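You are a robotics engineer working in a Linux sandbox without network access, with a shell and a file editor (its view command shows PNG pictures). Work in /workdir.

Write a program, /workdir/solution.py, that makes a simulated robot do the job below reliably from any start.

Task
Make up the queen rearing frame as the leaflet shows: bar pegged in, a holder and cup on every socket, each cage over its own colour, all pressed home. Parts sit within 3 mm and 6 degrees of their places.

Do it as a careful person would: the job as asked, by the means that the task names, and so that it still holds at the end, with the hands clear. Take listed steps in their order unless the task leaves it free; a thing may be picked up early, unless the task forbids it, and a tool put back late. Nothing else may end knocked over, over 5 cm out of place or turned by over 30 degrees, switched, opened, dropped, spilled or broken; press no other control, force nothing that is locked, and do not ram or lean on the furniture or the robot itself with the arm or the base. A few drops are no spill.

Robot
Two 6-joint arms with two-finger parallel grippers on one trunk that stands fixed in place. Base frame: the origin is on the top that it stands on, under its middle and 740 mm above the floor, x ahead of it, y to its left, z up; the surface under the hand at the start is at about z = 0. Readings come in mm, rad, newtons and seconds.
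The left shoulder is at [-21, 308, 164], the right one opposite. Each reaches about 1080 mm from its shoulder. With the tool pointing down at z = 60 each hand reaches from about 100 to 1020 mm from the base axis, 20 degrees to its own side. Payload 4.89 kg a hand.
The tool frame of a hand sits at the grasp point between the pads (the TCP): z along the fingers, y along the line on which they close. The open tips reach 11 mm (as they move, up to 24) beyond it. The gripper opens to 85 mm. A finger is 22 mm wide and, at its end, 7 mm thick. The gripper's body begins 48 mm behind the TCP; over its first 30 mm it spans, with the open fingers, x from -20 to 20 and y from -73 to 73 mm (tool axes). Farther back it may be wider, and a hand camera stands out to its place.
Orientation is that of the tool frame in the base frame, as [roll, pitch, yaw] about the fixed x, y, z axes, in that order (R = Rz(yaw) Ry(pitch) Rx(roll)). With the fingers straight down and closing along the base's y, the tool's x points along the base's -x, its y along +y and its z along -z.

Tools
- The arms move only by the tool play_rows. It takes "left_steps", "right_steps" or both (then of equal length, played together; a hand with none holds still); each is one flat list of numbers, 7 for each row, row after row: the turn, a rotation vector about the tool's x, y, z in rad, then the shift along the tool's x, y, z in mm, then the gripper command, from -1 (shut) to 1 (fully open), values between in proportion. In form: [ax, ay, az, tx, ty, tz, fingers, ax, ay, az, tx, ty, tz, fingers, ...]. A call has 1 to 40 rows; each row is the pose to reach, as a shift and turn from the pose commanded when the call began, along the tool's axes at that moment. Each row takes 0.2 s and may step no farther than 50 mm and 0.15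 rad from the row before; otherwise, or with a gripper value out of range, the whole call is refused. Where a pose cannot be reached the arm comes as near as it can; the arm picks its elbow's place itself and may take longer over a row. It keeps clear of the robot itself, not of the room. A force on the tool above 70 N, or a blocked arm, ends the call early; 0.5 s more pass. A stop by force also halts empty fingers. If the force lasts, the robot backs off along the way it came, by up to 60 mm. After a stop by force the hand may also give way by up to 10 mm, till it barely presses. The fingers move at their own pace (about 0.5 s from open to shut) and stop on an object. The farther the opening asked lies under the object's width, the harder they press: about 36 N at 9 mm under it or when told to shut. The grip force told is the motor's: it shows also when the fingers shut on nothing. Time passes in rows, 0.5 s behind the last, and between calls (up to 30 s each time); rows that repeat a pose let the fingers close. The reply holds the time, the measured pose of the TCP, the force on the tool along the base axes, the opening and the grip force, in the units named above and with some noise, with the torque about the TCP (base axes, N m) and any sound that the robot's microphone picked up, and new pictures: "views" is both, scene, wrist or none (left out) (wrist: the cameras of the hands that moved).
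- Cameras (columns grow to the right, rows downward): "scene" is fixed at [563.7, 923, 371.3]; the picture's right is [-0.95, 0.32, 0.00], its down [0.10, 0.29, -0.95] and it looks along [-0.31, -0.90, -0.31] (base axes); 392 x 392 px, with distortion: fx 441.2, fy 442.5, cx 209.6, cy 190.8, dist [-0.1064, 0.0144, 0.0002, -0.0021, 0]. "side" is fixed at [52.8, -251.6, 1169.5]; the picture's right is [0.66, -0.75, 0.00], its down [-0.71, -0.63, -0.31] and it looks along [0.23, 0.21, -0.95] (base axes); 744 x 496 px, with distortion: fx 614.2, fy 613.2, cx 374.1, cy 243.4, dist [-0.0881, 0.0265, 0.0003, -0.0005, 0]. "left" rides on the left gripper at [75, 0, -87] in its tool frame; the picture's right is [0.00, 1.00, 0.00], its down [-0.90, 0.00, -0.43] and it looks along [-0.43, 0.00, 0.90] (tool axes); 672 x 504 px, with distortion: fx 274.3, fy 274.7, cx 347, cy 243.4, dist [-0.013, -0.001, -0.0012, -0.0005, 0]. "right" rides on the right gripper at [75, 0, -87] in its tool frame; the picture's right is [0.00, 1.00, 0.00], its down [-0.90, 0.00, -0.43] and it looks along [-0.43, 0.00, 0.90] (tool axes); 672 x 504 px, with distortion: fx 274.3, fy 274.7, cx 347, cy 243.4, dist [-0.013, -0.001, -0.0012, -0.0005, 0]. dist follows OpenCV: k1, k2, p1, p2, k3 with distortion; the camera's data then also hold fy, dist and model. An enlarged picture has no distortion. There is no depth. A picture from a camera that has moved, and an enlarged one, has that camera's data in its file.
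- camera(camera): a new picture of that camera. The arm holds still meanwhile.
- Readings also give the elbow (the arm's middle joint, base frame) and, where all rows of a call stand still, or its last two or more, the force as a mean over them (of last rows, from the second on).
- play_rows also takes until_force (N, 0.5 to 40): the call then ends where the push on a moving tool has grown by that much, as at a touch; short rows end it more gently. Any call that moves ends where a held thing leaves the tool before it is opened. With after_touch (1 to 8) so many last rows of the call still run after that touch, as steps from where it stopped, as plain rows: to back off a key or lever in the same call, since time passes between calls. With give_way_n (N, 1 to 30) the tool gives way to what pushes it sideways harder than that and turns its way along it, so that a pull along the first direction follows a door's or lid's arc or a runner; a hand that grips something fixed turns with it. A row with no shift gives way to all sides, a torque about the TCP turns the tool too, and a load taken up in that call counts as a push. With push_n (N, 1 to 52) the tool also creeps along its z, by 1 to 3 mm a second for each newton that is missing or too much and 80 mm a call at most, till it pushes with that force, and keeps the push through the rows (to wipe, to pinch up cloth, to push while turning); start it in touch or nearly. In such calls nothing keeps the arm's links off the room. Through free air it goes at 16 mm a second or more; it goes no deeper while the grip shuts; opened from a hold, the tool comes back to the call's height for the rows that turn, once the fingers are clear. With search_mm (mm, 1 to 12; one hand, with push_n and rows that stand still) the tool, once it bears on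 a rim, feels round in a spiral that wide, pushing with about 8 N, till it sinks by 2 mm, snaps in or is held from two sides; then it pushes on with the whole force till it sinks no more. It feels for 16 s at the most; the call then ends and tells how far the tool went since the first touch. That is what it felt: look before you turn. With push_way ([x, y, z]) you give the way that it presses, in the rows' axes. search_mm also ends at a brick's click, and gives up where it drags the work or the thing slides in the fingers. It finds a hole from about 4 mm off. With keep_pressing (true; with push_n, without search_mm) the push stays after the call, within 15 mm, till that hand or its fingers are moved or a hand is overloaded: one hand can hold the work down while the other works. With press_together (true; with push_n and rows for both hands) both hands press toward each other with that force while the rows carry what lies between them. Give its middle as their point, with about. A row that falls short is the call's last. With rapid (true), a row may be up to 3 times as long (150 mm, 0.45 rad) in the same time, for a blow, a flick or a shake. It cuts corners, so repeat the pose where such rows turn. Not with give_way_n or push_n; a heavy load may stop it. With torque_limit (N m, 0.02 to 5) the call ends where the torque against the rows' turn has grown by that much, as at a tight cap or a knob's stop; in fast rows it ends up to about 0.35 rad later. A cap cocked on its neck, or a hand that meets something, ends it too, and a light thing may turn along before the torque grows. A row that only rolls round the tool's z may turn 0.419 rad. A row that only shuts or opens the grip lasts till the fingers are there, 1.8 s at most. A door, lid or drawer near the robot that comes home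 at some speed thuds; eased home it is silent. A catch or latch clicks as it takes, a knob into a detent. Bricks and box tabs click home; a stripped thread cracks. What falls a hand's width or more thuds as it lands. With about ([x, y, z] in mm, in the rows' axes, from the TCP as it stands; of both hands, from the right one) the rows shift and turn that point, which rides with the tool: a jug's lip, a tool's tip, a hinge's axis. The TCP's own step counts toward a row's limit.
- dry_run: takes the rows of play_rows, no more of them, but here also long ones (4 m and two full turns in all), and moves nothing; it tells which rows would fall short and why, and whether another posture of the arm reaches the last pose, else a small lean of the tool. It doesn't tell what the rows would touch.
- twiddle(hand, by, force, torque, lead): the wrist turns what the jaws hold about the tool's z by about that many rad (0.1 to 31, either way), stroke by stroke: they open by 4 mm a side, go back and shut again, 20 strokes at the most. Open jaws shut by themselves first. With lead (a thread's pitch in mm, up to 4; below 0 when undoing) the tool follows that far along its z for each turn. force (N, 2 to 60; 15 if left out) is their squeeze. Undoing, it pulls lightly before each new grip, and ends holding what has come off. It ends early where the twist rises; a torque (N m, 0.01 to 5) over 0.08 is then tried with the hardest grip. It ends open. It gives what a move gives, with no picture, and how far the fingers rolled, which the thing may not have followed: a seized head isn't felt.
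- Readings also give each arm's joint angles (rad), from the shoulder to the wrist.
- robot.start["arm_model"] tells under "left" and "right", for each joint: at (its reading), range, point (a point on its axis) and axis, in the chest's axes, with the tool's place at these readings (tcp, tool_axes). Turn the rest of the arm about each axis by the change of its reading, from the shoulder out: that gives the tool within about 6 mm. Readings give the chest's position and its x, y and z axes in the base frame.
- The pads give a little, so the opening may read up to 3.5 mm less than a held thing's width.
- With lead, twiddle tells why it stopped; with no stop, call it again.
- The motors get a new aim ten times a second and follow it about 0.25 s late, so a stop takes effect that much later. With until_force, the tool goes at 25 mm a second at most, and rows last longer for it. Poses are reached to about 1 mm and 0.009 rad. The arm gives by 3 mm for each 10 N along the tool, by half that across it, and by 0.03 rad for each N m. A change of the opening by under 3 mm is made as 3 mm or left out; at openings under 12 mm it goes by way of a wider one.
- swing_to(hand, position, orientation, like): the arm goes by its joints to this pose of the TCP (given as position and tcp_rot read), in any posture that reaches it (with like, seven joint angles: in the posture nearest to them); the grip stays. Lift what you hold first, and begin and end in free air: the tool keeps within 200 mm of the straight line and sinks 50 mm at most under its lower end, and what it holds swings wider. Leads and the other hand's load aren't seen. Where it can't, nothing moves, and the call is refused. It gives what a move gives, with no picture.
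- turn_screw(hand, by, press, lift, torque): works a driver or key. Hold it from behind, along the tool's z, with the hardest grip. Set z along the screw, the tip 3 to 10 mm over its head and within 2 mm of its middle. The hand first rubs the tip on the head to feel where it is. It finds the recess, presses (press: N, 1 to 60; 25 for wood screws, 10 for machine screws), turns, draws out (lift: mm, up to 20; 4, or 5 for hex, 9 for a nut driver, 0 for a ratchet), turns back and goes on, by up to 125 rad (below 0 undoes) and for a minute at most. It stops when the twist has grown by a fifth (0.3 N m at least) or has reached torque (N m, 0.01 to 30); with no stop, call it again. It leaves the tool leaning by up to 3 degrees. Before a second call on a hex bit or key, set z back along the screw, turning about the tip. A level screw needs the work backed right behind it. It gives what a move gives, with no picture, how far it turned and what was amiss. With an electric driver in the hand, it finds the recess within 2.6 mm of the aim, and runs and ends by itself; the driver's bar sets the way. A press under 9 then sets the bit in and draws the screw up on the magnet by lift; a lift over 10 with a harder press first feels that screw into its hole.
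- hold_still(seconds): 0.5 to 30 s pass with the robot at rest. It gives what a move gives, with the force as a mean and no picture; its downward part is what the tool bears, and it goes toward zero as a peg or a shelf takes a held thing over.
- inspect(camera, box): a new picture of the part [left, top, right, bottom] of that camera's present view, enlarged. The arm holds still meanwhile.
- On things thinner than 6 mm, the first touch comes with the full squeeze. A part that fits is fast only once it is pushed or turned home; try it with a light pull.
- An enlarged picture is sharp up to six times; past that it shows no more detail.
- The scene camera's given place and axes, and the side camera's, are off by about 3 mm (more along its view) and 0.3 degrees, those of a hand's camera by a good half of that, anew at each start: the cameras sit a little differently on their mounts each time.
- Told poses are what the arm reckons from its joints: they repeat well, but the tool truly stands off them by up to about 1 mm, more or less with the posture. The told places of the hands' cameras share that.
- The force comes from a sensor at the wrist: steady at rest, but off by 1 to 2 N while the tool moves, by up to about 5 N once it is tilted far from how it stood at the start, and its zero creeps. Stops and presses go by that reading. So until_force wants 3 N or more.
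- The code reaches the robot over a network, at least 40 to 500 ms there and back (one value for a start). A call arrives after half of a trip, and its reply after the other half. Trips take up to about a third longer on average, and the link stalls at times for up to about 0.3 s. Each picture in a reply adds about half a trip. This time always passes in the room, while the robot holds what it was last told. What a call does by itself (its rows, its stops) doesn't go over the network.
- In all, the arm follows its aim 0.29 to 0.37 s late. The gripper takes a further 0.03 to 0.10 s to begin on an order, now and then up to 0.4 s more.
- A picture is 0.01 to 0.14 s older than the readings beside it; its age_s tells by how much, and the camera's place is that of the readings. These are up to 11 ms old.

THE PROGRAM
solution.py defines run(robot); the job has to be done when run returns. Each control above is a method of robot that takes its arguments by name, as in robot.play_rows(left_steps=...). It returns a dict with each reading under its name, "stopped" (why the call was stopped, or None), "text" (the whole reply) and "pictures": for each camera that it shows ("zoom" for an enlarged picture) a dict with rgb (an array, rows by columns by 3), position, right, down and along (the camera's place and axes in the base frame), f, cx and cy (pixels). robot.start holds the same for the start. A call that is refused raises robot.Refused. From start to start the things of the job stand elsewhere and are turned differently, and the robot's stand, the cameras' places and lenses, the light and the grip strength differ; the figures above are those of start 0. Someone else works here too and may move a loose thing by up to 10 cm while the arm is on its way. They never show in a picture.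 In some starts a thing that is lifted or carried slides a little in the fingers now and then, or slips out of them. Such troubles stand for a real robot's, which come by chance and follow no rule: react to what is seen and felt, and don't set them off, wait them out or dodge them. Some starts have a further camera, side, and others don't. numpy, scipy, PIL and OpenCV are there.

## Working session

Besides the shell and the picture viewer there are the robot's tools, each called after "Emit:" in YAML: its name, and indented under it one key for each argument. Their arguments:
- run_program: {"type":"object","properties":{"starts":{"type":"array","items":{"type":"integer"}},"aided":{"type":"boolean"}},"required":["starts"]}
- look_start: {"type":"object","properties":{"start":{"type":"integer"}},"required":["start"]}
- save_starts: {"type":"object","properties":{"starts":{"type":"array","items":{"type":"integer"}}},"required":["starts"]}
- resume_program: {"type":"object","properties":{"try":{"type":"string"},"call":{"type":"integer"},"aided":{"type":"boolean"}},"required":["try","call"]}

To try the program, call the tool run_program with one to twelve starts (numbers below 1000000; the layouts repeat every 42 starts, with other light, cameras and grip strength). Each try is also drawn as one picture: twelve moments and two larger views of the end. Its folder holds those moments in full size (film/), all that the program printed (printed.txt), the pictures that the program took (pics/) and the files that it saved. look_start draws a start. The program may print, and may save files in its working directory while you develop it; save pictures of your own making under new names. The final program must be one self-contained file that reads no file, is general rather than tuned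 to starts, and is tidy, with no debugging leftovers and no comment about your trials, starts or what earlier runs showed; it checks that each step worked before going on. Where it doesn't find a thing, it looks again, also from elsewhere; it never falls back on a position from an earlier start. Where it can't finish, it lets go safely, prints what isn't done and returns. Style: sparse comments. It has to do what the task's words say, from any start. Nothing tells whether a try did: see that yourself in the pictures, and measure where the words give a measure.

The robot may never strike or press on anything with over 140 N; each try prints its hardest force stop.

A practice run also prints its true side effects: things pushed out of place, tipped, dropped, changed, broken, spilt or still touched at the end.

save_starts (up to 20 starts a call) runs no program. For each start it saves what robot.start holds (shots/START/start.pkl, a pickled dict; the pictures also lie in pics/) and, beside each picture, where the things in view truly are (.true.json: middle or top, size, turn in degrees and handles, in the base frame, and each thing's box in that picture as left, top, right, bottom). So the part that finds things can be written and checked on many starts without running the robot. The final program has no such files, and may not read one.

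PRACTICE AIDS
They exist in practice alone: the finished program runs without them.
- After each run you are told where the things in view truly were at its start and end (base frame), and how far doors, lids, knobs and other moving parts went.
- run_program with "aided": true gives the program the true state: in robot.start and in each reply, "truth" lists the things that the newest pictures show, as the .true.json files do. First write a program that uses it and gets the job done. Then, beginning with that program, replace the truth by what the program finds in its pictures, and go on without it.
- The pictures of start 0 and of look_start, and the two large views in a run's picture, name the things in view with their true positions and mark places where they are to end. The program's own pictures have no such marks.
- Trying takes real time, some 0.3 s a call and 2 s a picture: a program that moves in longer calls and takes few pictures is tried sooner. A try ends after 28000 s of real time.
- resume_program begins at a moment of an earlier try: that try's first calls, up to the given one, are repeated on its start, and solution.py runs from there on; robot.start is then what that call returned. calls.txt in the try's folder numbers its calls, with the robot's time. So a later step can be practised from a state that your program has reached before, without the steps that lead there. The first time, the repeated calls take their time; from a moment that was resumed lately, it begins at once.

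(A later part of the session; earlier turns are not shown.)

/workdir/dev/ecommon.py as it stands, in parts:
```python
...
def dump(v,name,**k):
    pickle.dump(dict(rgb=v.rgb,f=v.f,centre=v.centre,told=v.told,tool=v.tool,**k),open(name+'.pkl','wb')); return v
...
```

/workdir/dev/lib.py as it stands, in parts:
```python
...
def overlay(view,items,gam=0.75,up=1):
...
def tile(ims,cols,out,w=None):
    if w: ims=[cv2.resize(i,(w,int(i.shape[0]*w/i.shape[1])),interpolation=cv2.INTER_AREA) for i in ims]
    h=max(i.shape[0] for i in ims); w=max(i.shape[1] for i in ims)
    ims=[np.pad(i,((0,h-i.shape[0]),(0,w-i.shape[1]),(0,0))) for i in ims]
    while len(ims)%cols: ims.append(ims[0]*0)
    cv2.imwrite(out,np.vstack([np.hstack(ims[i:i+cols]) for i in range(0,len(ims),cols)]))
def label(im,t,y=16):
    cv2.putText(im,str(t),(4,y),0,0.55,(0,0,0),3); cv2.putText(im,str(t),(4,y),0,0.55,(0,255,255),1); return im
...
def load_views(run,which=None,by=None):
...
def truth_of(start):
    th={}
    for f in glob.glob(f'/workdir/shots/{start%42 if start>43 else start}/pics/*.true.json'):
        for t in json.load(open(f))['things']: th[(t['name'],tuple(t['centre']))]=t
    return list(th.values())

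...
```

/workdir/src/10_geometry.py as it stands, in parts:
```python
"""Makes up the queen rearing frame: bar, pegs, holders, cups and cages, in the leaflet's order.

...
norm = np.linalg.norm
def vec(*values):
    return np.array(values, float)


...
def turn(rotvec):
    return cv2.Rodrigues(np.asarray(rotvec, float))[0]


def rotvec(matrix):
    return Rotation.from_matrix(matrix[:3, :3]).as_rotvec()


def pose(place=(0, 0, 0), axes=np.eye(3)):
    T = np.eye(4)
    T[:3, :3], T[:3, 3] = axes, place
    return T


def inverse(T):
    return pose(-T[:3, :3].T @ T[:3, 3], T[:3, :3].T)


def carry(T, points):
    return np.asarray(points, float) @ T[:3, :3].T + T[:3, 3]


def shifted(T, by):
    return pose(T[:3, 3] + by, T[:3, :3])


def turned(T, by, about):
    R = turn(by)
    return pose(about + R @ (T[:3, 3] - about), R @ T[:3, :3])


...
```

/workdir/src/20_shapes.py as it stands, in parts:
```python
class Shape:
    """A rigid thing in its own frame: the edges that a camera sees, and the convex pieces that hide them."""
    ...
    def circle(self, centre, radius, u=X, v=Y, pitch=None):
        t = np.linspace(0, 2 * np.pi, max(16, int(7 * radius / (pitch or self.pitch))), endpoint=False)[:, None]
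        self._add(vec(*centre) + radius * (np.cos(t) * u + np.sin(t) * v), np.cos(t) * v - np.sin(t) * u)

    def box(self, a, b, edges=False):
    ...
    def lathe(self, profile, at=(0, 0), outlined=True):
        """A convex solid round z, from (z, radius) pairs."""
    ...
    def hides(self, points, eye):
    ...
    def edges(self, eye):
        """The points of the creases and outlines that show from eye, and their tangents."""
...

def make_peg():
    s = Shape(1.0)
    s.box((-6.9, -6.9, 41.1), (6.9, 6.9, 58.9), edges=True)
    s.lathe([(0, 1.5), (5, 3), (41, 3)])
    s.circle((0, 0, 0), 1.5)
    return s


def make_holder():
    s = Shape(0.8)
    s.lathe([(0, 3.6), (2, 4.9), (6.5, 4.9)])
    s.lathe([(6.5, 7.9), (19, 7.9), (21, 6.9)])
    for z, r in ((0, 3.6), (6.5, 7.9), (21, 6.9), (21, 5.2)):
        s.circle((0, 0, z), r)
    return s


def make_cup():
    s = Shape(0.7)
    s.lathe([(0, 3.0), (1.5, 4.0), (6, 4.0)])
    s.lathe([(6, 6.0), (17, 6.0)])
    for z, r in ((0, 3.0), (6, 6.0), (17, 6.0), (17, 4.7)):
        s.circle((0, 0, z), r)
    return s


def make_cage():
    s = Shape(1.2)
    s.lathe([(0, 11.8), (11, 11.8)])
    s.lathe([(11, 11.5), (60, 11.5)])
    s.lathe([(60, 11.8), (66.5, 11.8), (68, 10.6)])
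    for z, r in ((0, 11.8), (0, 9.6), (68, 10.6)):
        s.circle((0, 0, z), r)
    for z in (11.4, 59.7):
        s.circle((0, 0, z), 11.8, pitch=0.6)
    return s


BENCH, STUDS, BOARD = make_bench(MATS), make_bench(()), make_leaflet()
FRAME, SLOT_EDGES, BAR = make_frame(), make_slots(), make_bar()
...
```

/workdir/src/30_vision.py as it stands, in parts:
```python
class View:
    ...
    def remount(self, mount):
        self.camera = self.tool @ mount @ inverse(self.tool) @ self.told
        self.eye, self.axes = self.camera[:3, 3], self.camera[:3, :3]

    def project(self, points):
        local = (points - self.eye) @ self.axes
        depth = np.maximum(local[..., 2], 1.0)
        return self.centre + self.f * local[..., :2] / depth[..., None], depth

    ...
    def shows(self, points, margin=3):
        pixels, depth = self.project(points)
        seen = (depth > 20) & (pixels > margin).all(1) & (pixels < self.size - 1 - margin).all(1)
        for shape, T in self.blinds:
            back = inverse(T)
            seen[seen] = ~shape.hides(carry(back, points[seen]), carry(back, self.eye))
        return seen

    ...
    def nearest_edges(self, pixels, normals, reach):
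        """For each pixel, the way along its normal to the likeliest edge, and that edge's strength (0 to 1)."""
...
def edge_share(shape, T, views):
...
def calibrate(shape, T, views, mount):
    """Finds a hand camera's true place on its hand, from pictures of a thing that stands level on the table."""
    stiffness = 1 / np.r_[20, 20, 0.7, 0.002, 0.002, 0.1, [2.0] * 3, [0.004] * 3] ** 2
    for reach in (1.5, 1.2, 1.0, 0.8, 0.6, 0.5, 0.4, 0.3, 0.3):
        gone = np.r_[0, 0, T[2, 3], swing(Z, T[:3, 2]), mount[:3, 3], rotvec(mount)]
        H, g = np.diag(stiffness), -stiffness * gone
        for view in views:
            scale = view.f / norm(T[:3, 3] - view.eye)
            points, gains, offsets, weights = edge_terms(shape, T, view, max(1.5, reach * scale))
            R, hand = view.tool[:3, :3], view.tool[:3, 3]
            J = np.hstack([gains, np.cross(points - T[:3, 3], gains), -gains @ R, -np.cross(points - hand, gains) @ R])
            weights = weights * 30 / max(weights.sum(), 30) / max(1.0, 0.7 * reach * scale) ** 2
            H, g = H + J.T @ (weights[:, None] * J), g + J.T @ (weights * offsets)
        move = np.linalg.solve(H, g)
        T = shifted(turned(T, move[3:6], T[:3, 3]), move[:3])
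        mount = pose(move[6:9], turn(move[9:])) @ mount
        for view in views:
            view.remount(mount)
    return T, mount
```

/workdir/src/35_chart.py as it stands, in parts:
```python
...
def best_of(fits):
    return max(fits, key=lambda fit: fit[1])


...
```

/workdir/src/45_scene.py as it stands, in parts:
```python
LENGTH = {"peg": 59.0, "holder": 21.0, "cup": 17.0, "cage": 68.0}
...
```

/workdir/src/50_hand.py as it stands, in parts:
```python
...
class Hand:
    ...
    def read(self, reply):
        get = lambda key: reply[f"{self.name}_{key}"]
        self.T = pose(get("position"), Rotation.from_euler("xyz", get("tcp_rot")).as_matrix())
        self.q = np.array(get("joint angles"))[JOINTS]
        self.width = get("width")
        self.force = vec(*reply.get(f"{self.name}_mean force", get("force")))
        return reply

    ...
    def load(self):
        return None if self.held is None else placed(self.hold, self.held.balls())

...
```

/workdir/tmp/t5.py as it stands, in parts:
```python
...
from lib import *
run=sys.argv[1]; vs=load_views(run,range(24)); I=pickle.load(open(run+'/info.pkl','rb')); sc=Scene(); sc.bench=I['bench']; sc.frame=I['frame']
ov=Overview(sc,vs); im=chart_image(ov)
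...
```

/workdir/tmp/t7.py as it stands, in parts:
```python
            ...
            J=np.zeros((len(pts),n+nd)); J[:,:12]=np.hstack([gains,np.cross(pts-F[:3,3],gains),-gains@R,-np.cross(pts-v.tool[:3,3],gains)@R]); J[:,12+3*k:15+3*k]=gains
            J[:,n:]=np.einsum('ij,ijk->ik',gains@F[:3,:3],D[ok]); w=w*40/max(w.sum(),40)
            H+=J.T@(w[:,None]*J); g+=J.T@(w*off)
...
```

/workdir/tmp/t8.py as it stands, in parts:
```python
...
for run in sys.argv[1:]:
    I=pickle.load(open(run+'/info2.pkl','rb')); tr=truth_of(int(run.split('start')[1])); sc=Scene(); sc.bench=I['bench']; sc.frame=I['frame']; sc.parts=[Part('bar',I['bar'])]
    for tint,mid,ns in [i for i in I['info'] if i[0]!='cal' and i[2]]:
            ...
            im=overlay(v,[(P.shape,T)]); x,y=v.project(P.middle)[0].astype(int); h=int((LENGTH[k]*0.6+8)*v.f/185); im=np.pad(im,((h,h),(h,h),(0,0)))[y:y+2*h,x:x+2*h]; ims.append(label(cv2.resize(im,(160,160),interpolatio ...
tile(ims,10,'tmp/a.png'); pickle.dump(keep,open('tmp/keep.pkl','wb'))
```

View /workdir/tmp/a.png

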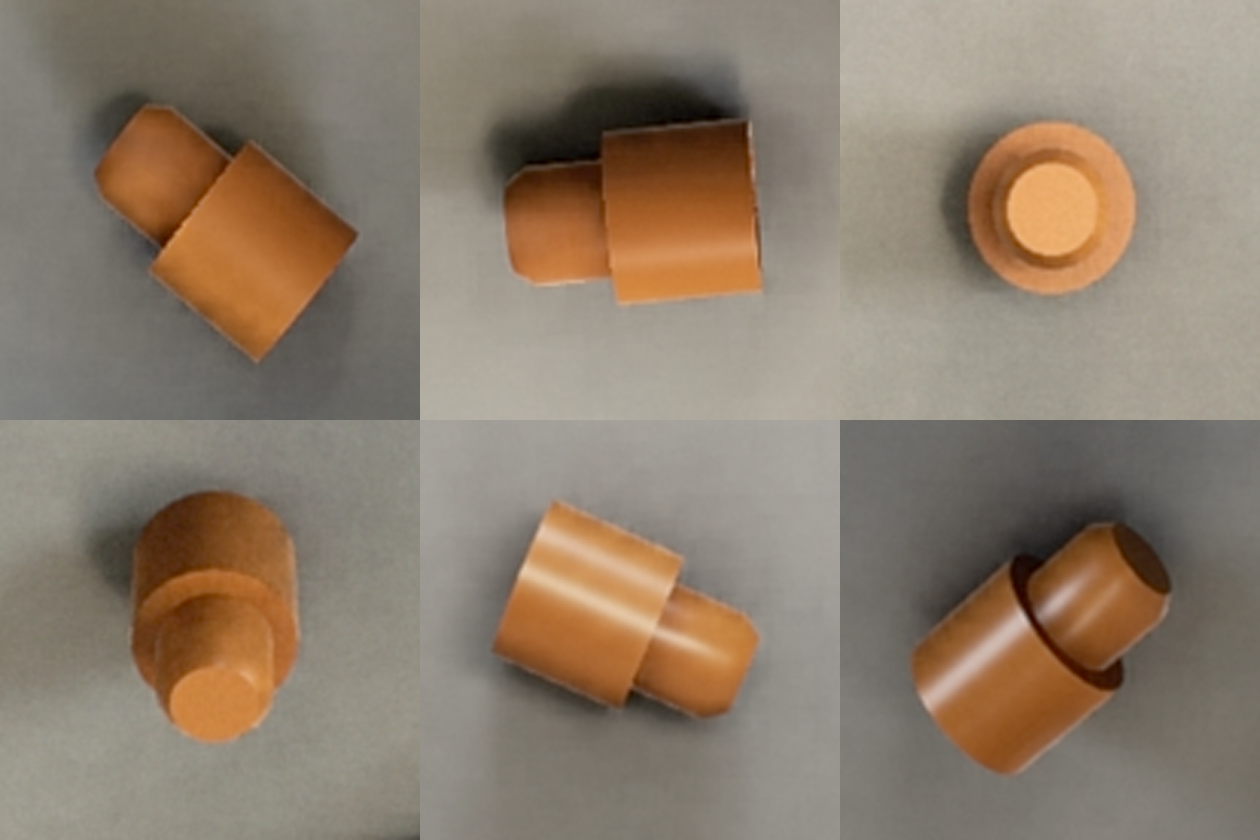

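```bash
cd /workdir; cat > tmp/t9.py <<'E'
import sys,time; sys.path.insert(0,'dev')
from lib import *
def holder(d):
    r0,c,r1,zs,R,zc,Rt,L,rb,rb2=d; s=Shape(0.8); s.lathe([(0,r0),(c,r1),(zs,r1)]); s.lathe([(zs,R),(zc,R),(L,Rt)])
    for z,r in((0,r0),(zs,R),(L,Rt),(L,rb),(zc,R)): s.circle((0,0,z),r,pitch=r/7.01)
    return s
def cup(d):
    r0,c,r1,zs,R,L,rb=d; s=Shape(0.7); s.lathe([(0,r0),(c,r1),(zs,r1)]); s.lathe([(zs,R),(L,R)])
    for z,r in((0,r0),(zs,R),(L,R),(L,rb)): s.circle((0,0,z),r,pitch=r/7.01)
    return s
def cage(d):
    R,Rm,z1,z2,zc,L,Rt,rb=d; s=Shape(1.2); s.lathe([(0,R),(z1,R)]); s.lathe([(z1,Rm),(z2,Rm)]); s.lathe([(z2,R),(zc,R),(L,Rt)])
    for z,r in((0,R),(0,rb),(L,Rt),(z1,R),(z2,R)): s.circle((0,0,z),r,pitch=r/10.01)
    return s
def peg(d):
    h,z1,L,r,zt,rt=d; s=Shape(1.3); s.box((-h,-h,z1),(h,h,L),edges=True); s.lathe([(0,rt),(zt,r),(z1,r)]); s.circle((0,0,0),rt); return s
M={'holder':(holder,vec(3.6,2,4.9,6.5,7.9,19,6.9,21,5.2,0),'r0 c r1 zs R zc Rt L rb -'),'cup':(cup,vec(3.1,1.4,4.2,7,6,17,4.7),'r0 c r1 zs R L rb'),
   'cage':(cage,vec(11.8,11.5,11.4,59.7,66.5,68,10.6,9.6),'R Rm z1 z2 zc L Rt rb'),'peg':(peg,vec(6.9,41.1,58.9,3,4.7,1.5),'h z1 L r zt rt')}
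def allpts(s,eye):
    h=s.hides; s.hides=lambda p,e:np.zeros(len(p),bool); r=s.edges(eye); s.hides=h; return r
keep=pickle.load(open('tmp/keep.pkl','rb'))
for kind,(build,d,names) in M.items():
    sets=[]
    for run,ns,k,tint,T,q in keep:
        if k==kind and q>0.49 and len(ns)==2 and not(run.endswith('33') and T[1,3]>-50):
            I=pickle.load(open(run+'/info2.pkl','rb')); vs=load_views(run,ns)
            for v in vs: v.remount(I['mount'][v.meta['hand']])
            sets.append([vs,T])
    d0=d.copy(); nd=len(d)
    for reach in(0.8,0.6,0.5,0.4,0.3,0.3,0.25,0.25):
        base=build(d); alt=[build(d+1e-4*e) for e in np.eye(nd)]; S=np.eye(nd)/1; gs=-(d-d0); bl=[]
        for vs,T in sets:
            H=np.zeros((9+nd,9+nd)); H[:9,:9]=np.diag(1/np.r_[2,2,2,.1,.1,.1,.3,.3,.3]**2); g=np.zeros(9+nd)
            for k,v in enumerate(vs):
                eye=carry(inverse(T),v.eye); P,tg=allpts(base,eye); A=[allpts(a,eye)[0] for a in alt]
                if any(len(a)!=len(P) for a in A): continue
                D=np.stack([(a-P)*1e4 for a in A],2); ok=~base.hides(P,eye); pts=carry(T,P); ok&=v.shows(pts); pts=pts[ok]
                px,depth=v.project(pts); al=v.project(pts+0.1*tg[ok]@T[:3,:3].T)[0]-px; L=norm(al,axis=1); nr=al[:,::-1]*(1,-1)/L[:,None]
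                r=max(1.5,reach*v.f/185); off,sg=v.nearest_edges(px,nr,r); w=sg/(1+(off/(0.6*r))**2)**2*(L*depth>0.025*v.f)
                gains=np.column_stack([v.f*nr,-((px-v.centre)*nr).sum(1)])@v.axes.T/depth[:,None]
                J=np.hstack([gains,np.cross(pts-T[:3,3],gains),gains*k,np.einsum('ij,ijk->ik',gains@T[:3,:3],D[ok])]); w=w*40/max(w.sum(),40)
                H+=J.T@(w[:,None]*J); g+=J.T@(w*off)
            A=np.linalg.inv(H[:9,:9]); S+=H[9:,9:]-H[9:,:9]@A@H[:9,9:]; gs+=g[9:]-H[9:,:9]@A@g[:9]; bl.append((A,H[:9,9:],g[:9]))
        dd=np.linalg.solve(S,gs); d=d+dd; ex=[]
        for s,(A,B,g) in zip(sets,bl):
            mv=A@(g-B@dd); s[1]=shifted(turned(s[1],mv[3:6],s[1][:3,3]),mv[:3]); ex.append(norm(mv[6:]))
    print(kind,len(sets),dict(zip(names.split(),d.round(2).tolist())),np.sqrt(np.diag(np.linalg.inv(S))),np.round(np.percentile(ex,[50,90]),2),np.mean([edge_share(build(d),T,vs) for vs,T in sets]).round(2))
    if kind!='peg': print('  z mid',np.sort([carry(T,(0,0,LENGTH[kind]/2))[2] for _,T in sets]).round(1))
E
python3 tmp/t9.py
```

```text
holder 21 {'r0': 3.98, 'c': 2.0, 'r1': 5.04, 'zs': 6.8, 'R': 8.02, 'zc': 19.76, 'Rt': 7.16, 'L': 21.09, 'rb': 5.16, '-': 0.0} [0.02 1.   0.02 0.02 0.01 0.05 0.04 0.02 0.04 1.  ] [0.15 0.22] 0.71
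  z mid [ 7.4  7.4  7.8  7.8  8.   8.1  8.2  8.7  8.7 10.1 10.4 10.9 15.5 15.6 15.8 15.8 15.9 16.3 16.6 16.7 16.8]
cup 30 {'r0': 2.99, 'c': 1.4, 'r1': 3.97, 'zs': 7.13, 'R': 5.82, 'L': 17.2, 'rb': 4.52} [0.03 1.   0.05 0.05 0.01 0.06 0.01] [0.14 0.21] 0.78
  z mid [ 4.9  5.9  8.5  8.6  8.6 16.1 16.2 16.2 16.4 16.4 16.5 16.5 16.5 16.6 16.6 16.6 16.7 16.7 16.7 16.7 16.7 16.7 16.8 16.8 16.9 17.  17.  17.  17.  17.2]
cage 28 {'R': 11.76, 'Rm': 11.51, 'z1': 11.12, 'z2': 59.85, 'zc': 66.5, 'L': 67.97, 'Rt': 10.73, 'rb': 9.82} [0.01 0.01 0.02 0.04 1.   0.04 0.03 0.04] [0.14 0.22] 0.74
  z mid [10.4 11.8 12.6 14.8 15.7 17.4 17.5 18.1 18.9 19.2 19.2 19.2 19.3 19.3 19.6 19.7 19.8 19.8 19.8 19.9 19.9 20.  20.  20.1 20.3 20.4 20.5 20.5]
peg 10 {'h': 6.9, 'z1': 41.1, 'L': 58.9, 'r': 3.0, 'zt': 4.7, 'rt': 1.5} [1. 1. 1. 1. 1. 1.] [0. 0.] 0.7
```

```bash
cd /workdir; python3 - <<'E'
p='src/20_shapes.py'; s=open(p).read()
a=s.index('def make_peg():'); b=s.index('BENCH, STUDS')
s=s[:a]+'''def make_peg():
    s = Shape(1.0)
    s.box((-7, -7, 41), (7, 7, 59), edges=True)
    s.lathe([(0, 1.5), (5, 3), (41, 3)])
    s.circle((0, 0, 0), 1.5)
    return s


def make_holder():
    s = Shape(0.8)
    s.lathe([(0, 4.0), (1.5, 5.0), (6.8, 5.0)])
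    s.lathe([(6.8, 8.0), (19.8, 8.0), (21, 7.15)])
    for z, r in ((0, 4.0), (6.8, 8.0), (21, 7.15), (21, 5.15)):
        s.circle((0, 0, z), r)
    return s


def make_cup():
    s = Shape(0.7)
    s.lathe([(0, 3.0), (1.4, 4.0), (7, 4.0)])
    s.lathe([(7, 5.8), (17.1, 5.8)])
    for z, r in ((0, 3.0), (7, 5.8), (17.1, 5.8), (17.1, 4.5)):
        s.circle((0, 0, z), r)
    return s


def make_cage():
    s = Shape(1.2)
    s.lathe([(0, 11.75), (11.1, 11.75)])
    s.lathe([(11.1, 11.5), (59.9, 11.5)])
    s.lathe([(59.9, 11.75), (66.5, 11.75), (68, 10.7)])
    for z, r in ((0, 11.75), (0, 9.8), (68, 10.7)):
        s.circle((0, 0, z), r)
    for z in (11.1, 59.9):
        s.circle((0, 0, z), 11.75, pitch=0.6)
    return s


'''+s[b:]
open(p,'w').write(s)
E
python3 - <<'E'
import sys,time; sys.path.insert(0,'dev')
from lib import *
ims=[]
for run,hand in(('runs/021_start33','left'),('runs/021_start0','right')):
    I=pickle.load(open(run+'/info2.pkl','rb')); vs=load_views(run,[i[2] for i in I['info'] if i[0]=='cal' and i[1]==hand])
    for v in vs: v.remount(I['mount'][hand]); ims.append(label(overlay(v,[(FRAME,I['frame'])]),v.meta['q'][hand].round(2)))
tile(ims,4,'tmp/a.png',440)
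E
```

```text
(no output)
```

View /workdir/tmp/a.png

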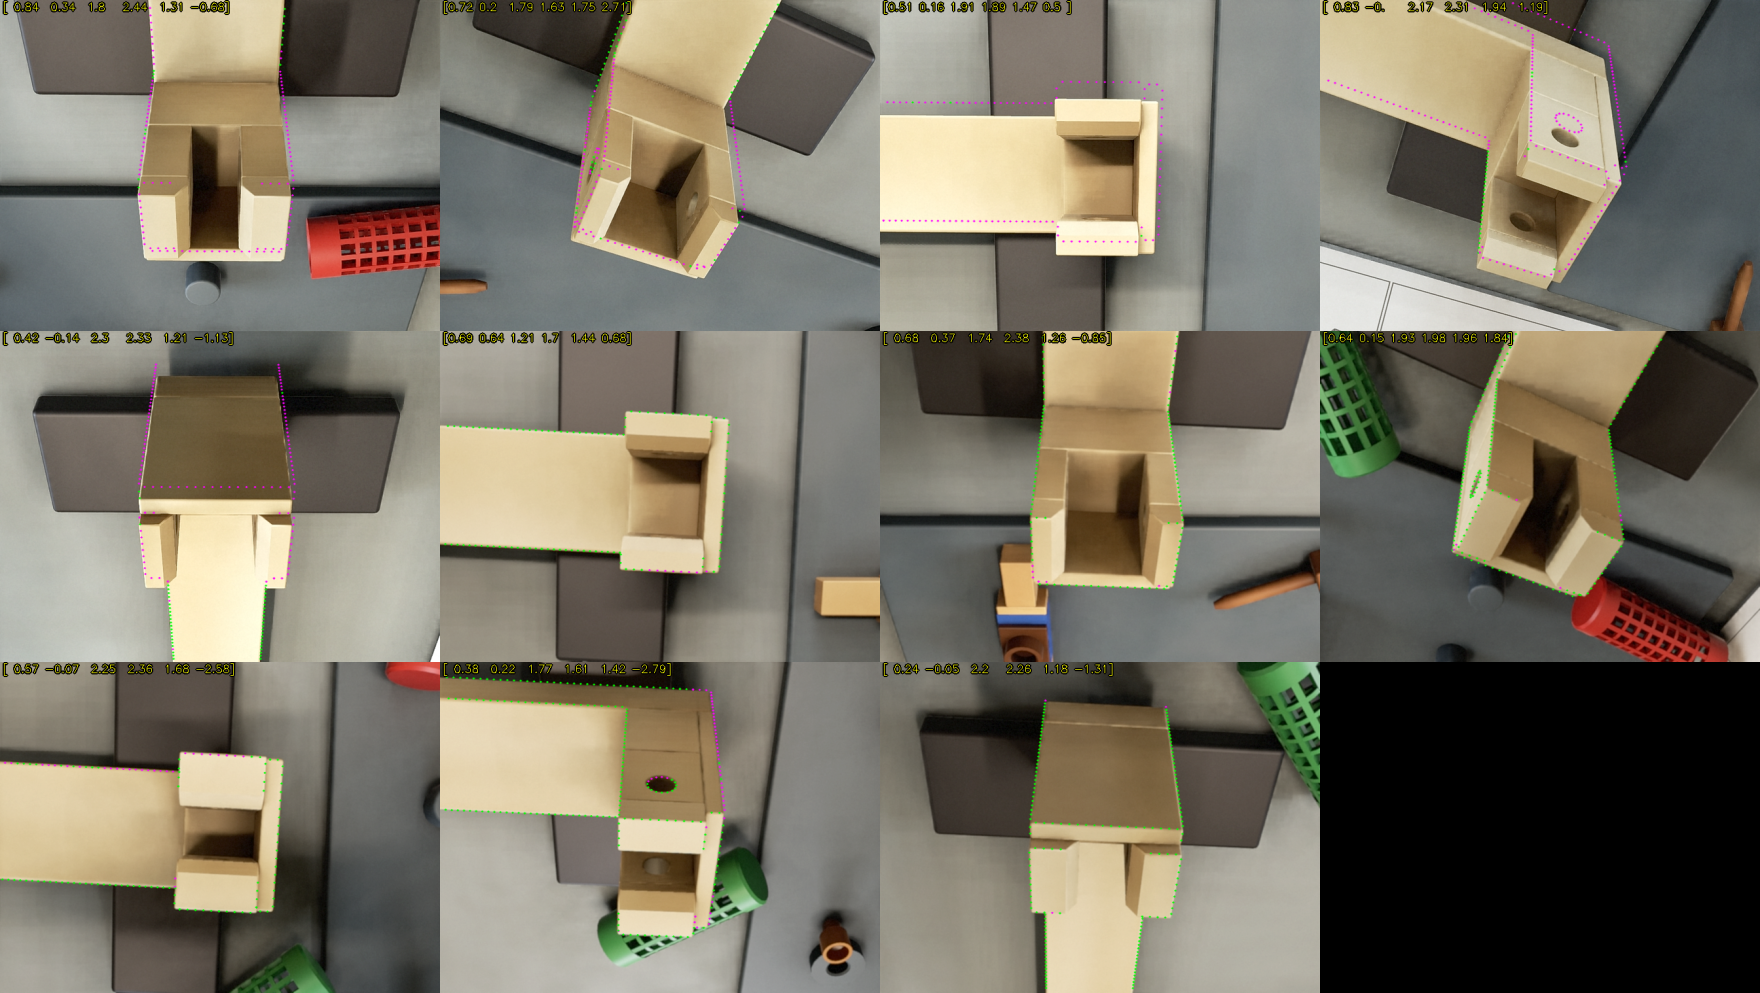

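```bash
cd /workdir; python3 - <<'E'
p='src/30_vision.py'; s=open(p).read()
s=s.replace('''    stiffness = 1 / np.r_[20, 20, 0.7, 0.002, 0.002, 0.1, [2.0] * 3, [0.004] * 3] ** 2
    for reach in (1.5, 1.2, 1.0, 0.8, 0.6, 0.5, 0.4, 0.3, 0.3):
''','''    stiffness = 1 / np.r_[20, 20, 0.3, 0.002, 0.002, 0.1, 1.5, 1.5, 2.5, [0.003] * 3] ** 2
    for reach in np.r_[np.geomspace(5, 0.3, 12), 0.3]:
        for view in views:
            view.remount(mount)
''')
s=s.replace('''            weights = weights * 30 / max(weights.sum(), 30) / max(1.0, 0.7 * reach * scale) ** 2
''','''            weights = weights * 30 / max(weights.sum(), 30) / max(2.0, 0.4 * reach * scale) ** 2
''')
s=s.replace('''        mount = pose(move[6:9], turn(move[9:])) @ mount
        for view in views:
            view.remount(mount)
    return T, mount
''','''        mount = pose(move[6:9], turn(move[9:])) @ mount
    return (T, mount), edge_share(shape, T, views)
''')
open(p,'w').write(s)
E
cat > tmp/t6.py <<'E'
import sys,time; sys.path.insert(0,'dev')
from lib import *
for run in sys.argv[1:]:
    I=pickle.load(open(run+'/info.pkl','rb')); tr={x['name']:x for x in truth_of(int(run.split('start')[1]))}; f=tr['rearing frame']; I['mount']={}
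    for hand in ('left','right'):
        vs=load_views(run,[i[2] for i in I['info'] if i[0]=='cal' and i[1]==hand])
        if not vs: continue
        t=time.time(); F=I['frame']
        fits=[calibrate(FRAME,F,vs,pose(by)) for by in (0*X,3*X,-3*X,3*Y,-3*Y)]; (F,m),q=best_of(fits)
        for v in vs: v.remount(m)
        both=[F,F@pose(axes=turn(np.pi*Z))]; sh=[edge_share(SLOT_EDGES,T,vs) for T in both]; F=both[np.argmax(sh)]
        print(run[-8:],hand,len(vs),np.round([f[1] for f in fits],2),'slots',np.round(sh,2),'F',F[:3,3]-(*f['centre'][:2],0),'m',m[:3,3],np.degrees(rotvec(m)),round(time.time()-t,1))
        I['mount'][hand]=m; I['frame']=F
    pickle.dump(I,open(run+'/info2.pkl','wb'))
E
python3 tmp/t6.py runs/019_start2 runs/021_start{0,12,15,33,38}; python3 tmp/t8.py runs/021_start{0,33} > tmp/o.txt; awk '$6<0.65' tmp/o.txt
```

```text
9_start2 left 6 [0.85 0.85 0.57 0.85 0.45] slots [0.06 0.57] F [-0.11 -1.43 -0.13] m [ 1.84  0.74 -0.13] [-0.12  0.1   0.07] 1.2
9_start2 right 6 [0.79 0.79 0.79 0.79 0.79] slots [0.48 0.08] F [-0.46 -0.77  0.01] m [-0.17  1.21  1.27] [-0.01 -0.   -0.07] 1.2
1_start0 left 6 [0.79 0.79 0.79 0.79 0.79] slots [0.11 0.6 ] F [ 0.43 -0.09 -0.25] m [ 0.31  0.07 -0.97] [ 0.03  0.01 -0.01] 1.2
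1_start0 right 6 [0.74 0.74 0.74 0.37 0.74] slots [0.54 0.1 ] F [-0.46  0.34 -0.24] m [ 0.65 -0.38 -0.84] [-0.02 -0.02 -0.19] 1.2
_start12 left 6 [0.78 0.78 0.78 0.78 0.78] slots [0.64 0.07] F [ 0.81  0.25 -0.05] m [ 0.31 -0.06  2.77] [-0.14 -0.01 -0.05] 1.2
_start12 right 6 [0.78 0.78 0.78 0.78 0.78] slots [0.66 0.08] F [0.64 0.29 0.  ] m [-0.06 -0.34  1.04] [ 0.13 -0.03  0.03] 1.3
_start15 left 6 [0.78 0.78 0.78 0.78 0.78] slots [0.08 0.51] F [-0.73 -0.79  0.05] m [1.14 0.93 2.04] [0.08 0.02 0.06] 1.2
_start15 right 6 [0.82 0.82 0.82 0.82 0.82] slots [0.5  0.07] F [-0.11 -0.24  0.06] m [-0.77  0.25  2.34] [-0.02 -0.12  0.01] 1.2
_start33 left 5 [0.8  0.8  0.34 0.8  0.42] slots [0.1  0.61] F [ 0.18 -0.09 -0.16] m [ 3.35  1.22 -0.03] [-0.01  0.1  -0.08] 1.0
_start33 right 6 [0.75 0.75 0.75 0.75 0.75] slots [0.66 0.09] F [-0.29 -0.25 -0.01] m [0.31 0.17 1.34] [-0.03 -0.02 -0.02] 1.2
_start38 left 6 [0.78 0.78 0.78 0.43 0.78] slots [0.63 0.09] F [ 0.77 -0.07 -0.18] m [ 1.78 -0.19 -1.94] [ 0.12  0.04 -0.15] 1.2
_start38 right 6 [0.74 0.74 0.74 0.74 0.74] slots [0.6  0.09] F [ 0.57  0.14 -0.47] m [-0.12 -0.04  0.05] [0.02 0.03 0.07] 1.3
_start0 whi holder 2 q 0.02 c 0.13 a 46 tilt 110 [ 492. -111.   10.]  [('cage', 0.0, 0.0)] 1.3s
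_start0 whi cage 2 q 0.45 c 0.79 a 1492 tilt 90 [-0.2  1.  -0.3] 90 [('holder', 0.39, 0.61)] 1.8s
_start0 ora cup 2 q 0.64 c 0.72 a 125 tilt 1 [ 0.1  0.5 -0.2] 0 [('peg', 0.0, 0.0)] 0.6s
_start0 blu cage 2 q 0.44 c 0.86 a 1622 tilt 90 [ 352. -241.   19.]  [] 1.1s
_start0 gre cage 2 q 0.51 c 0.84 a 1595 tilt 80 [ 353. -105.   16.]  [] 1.1s
```

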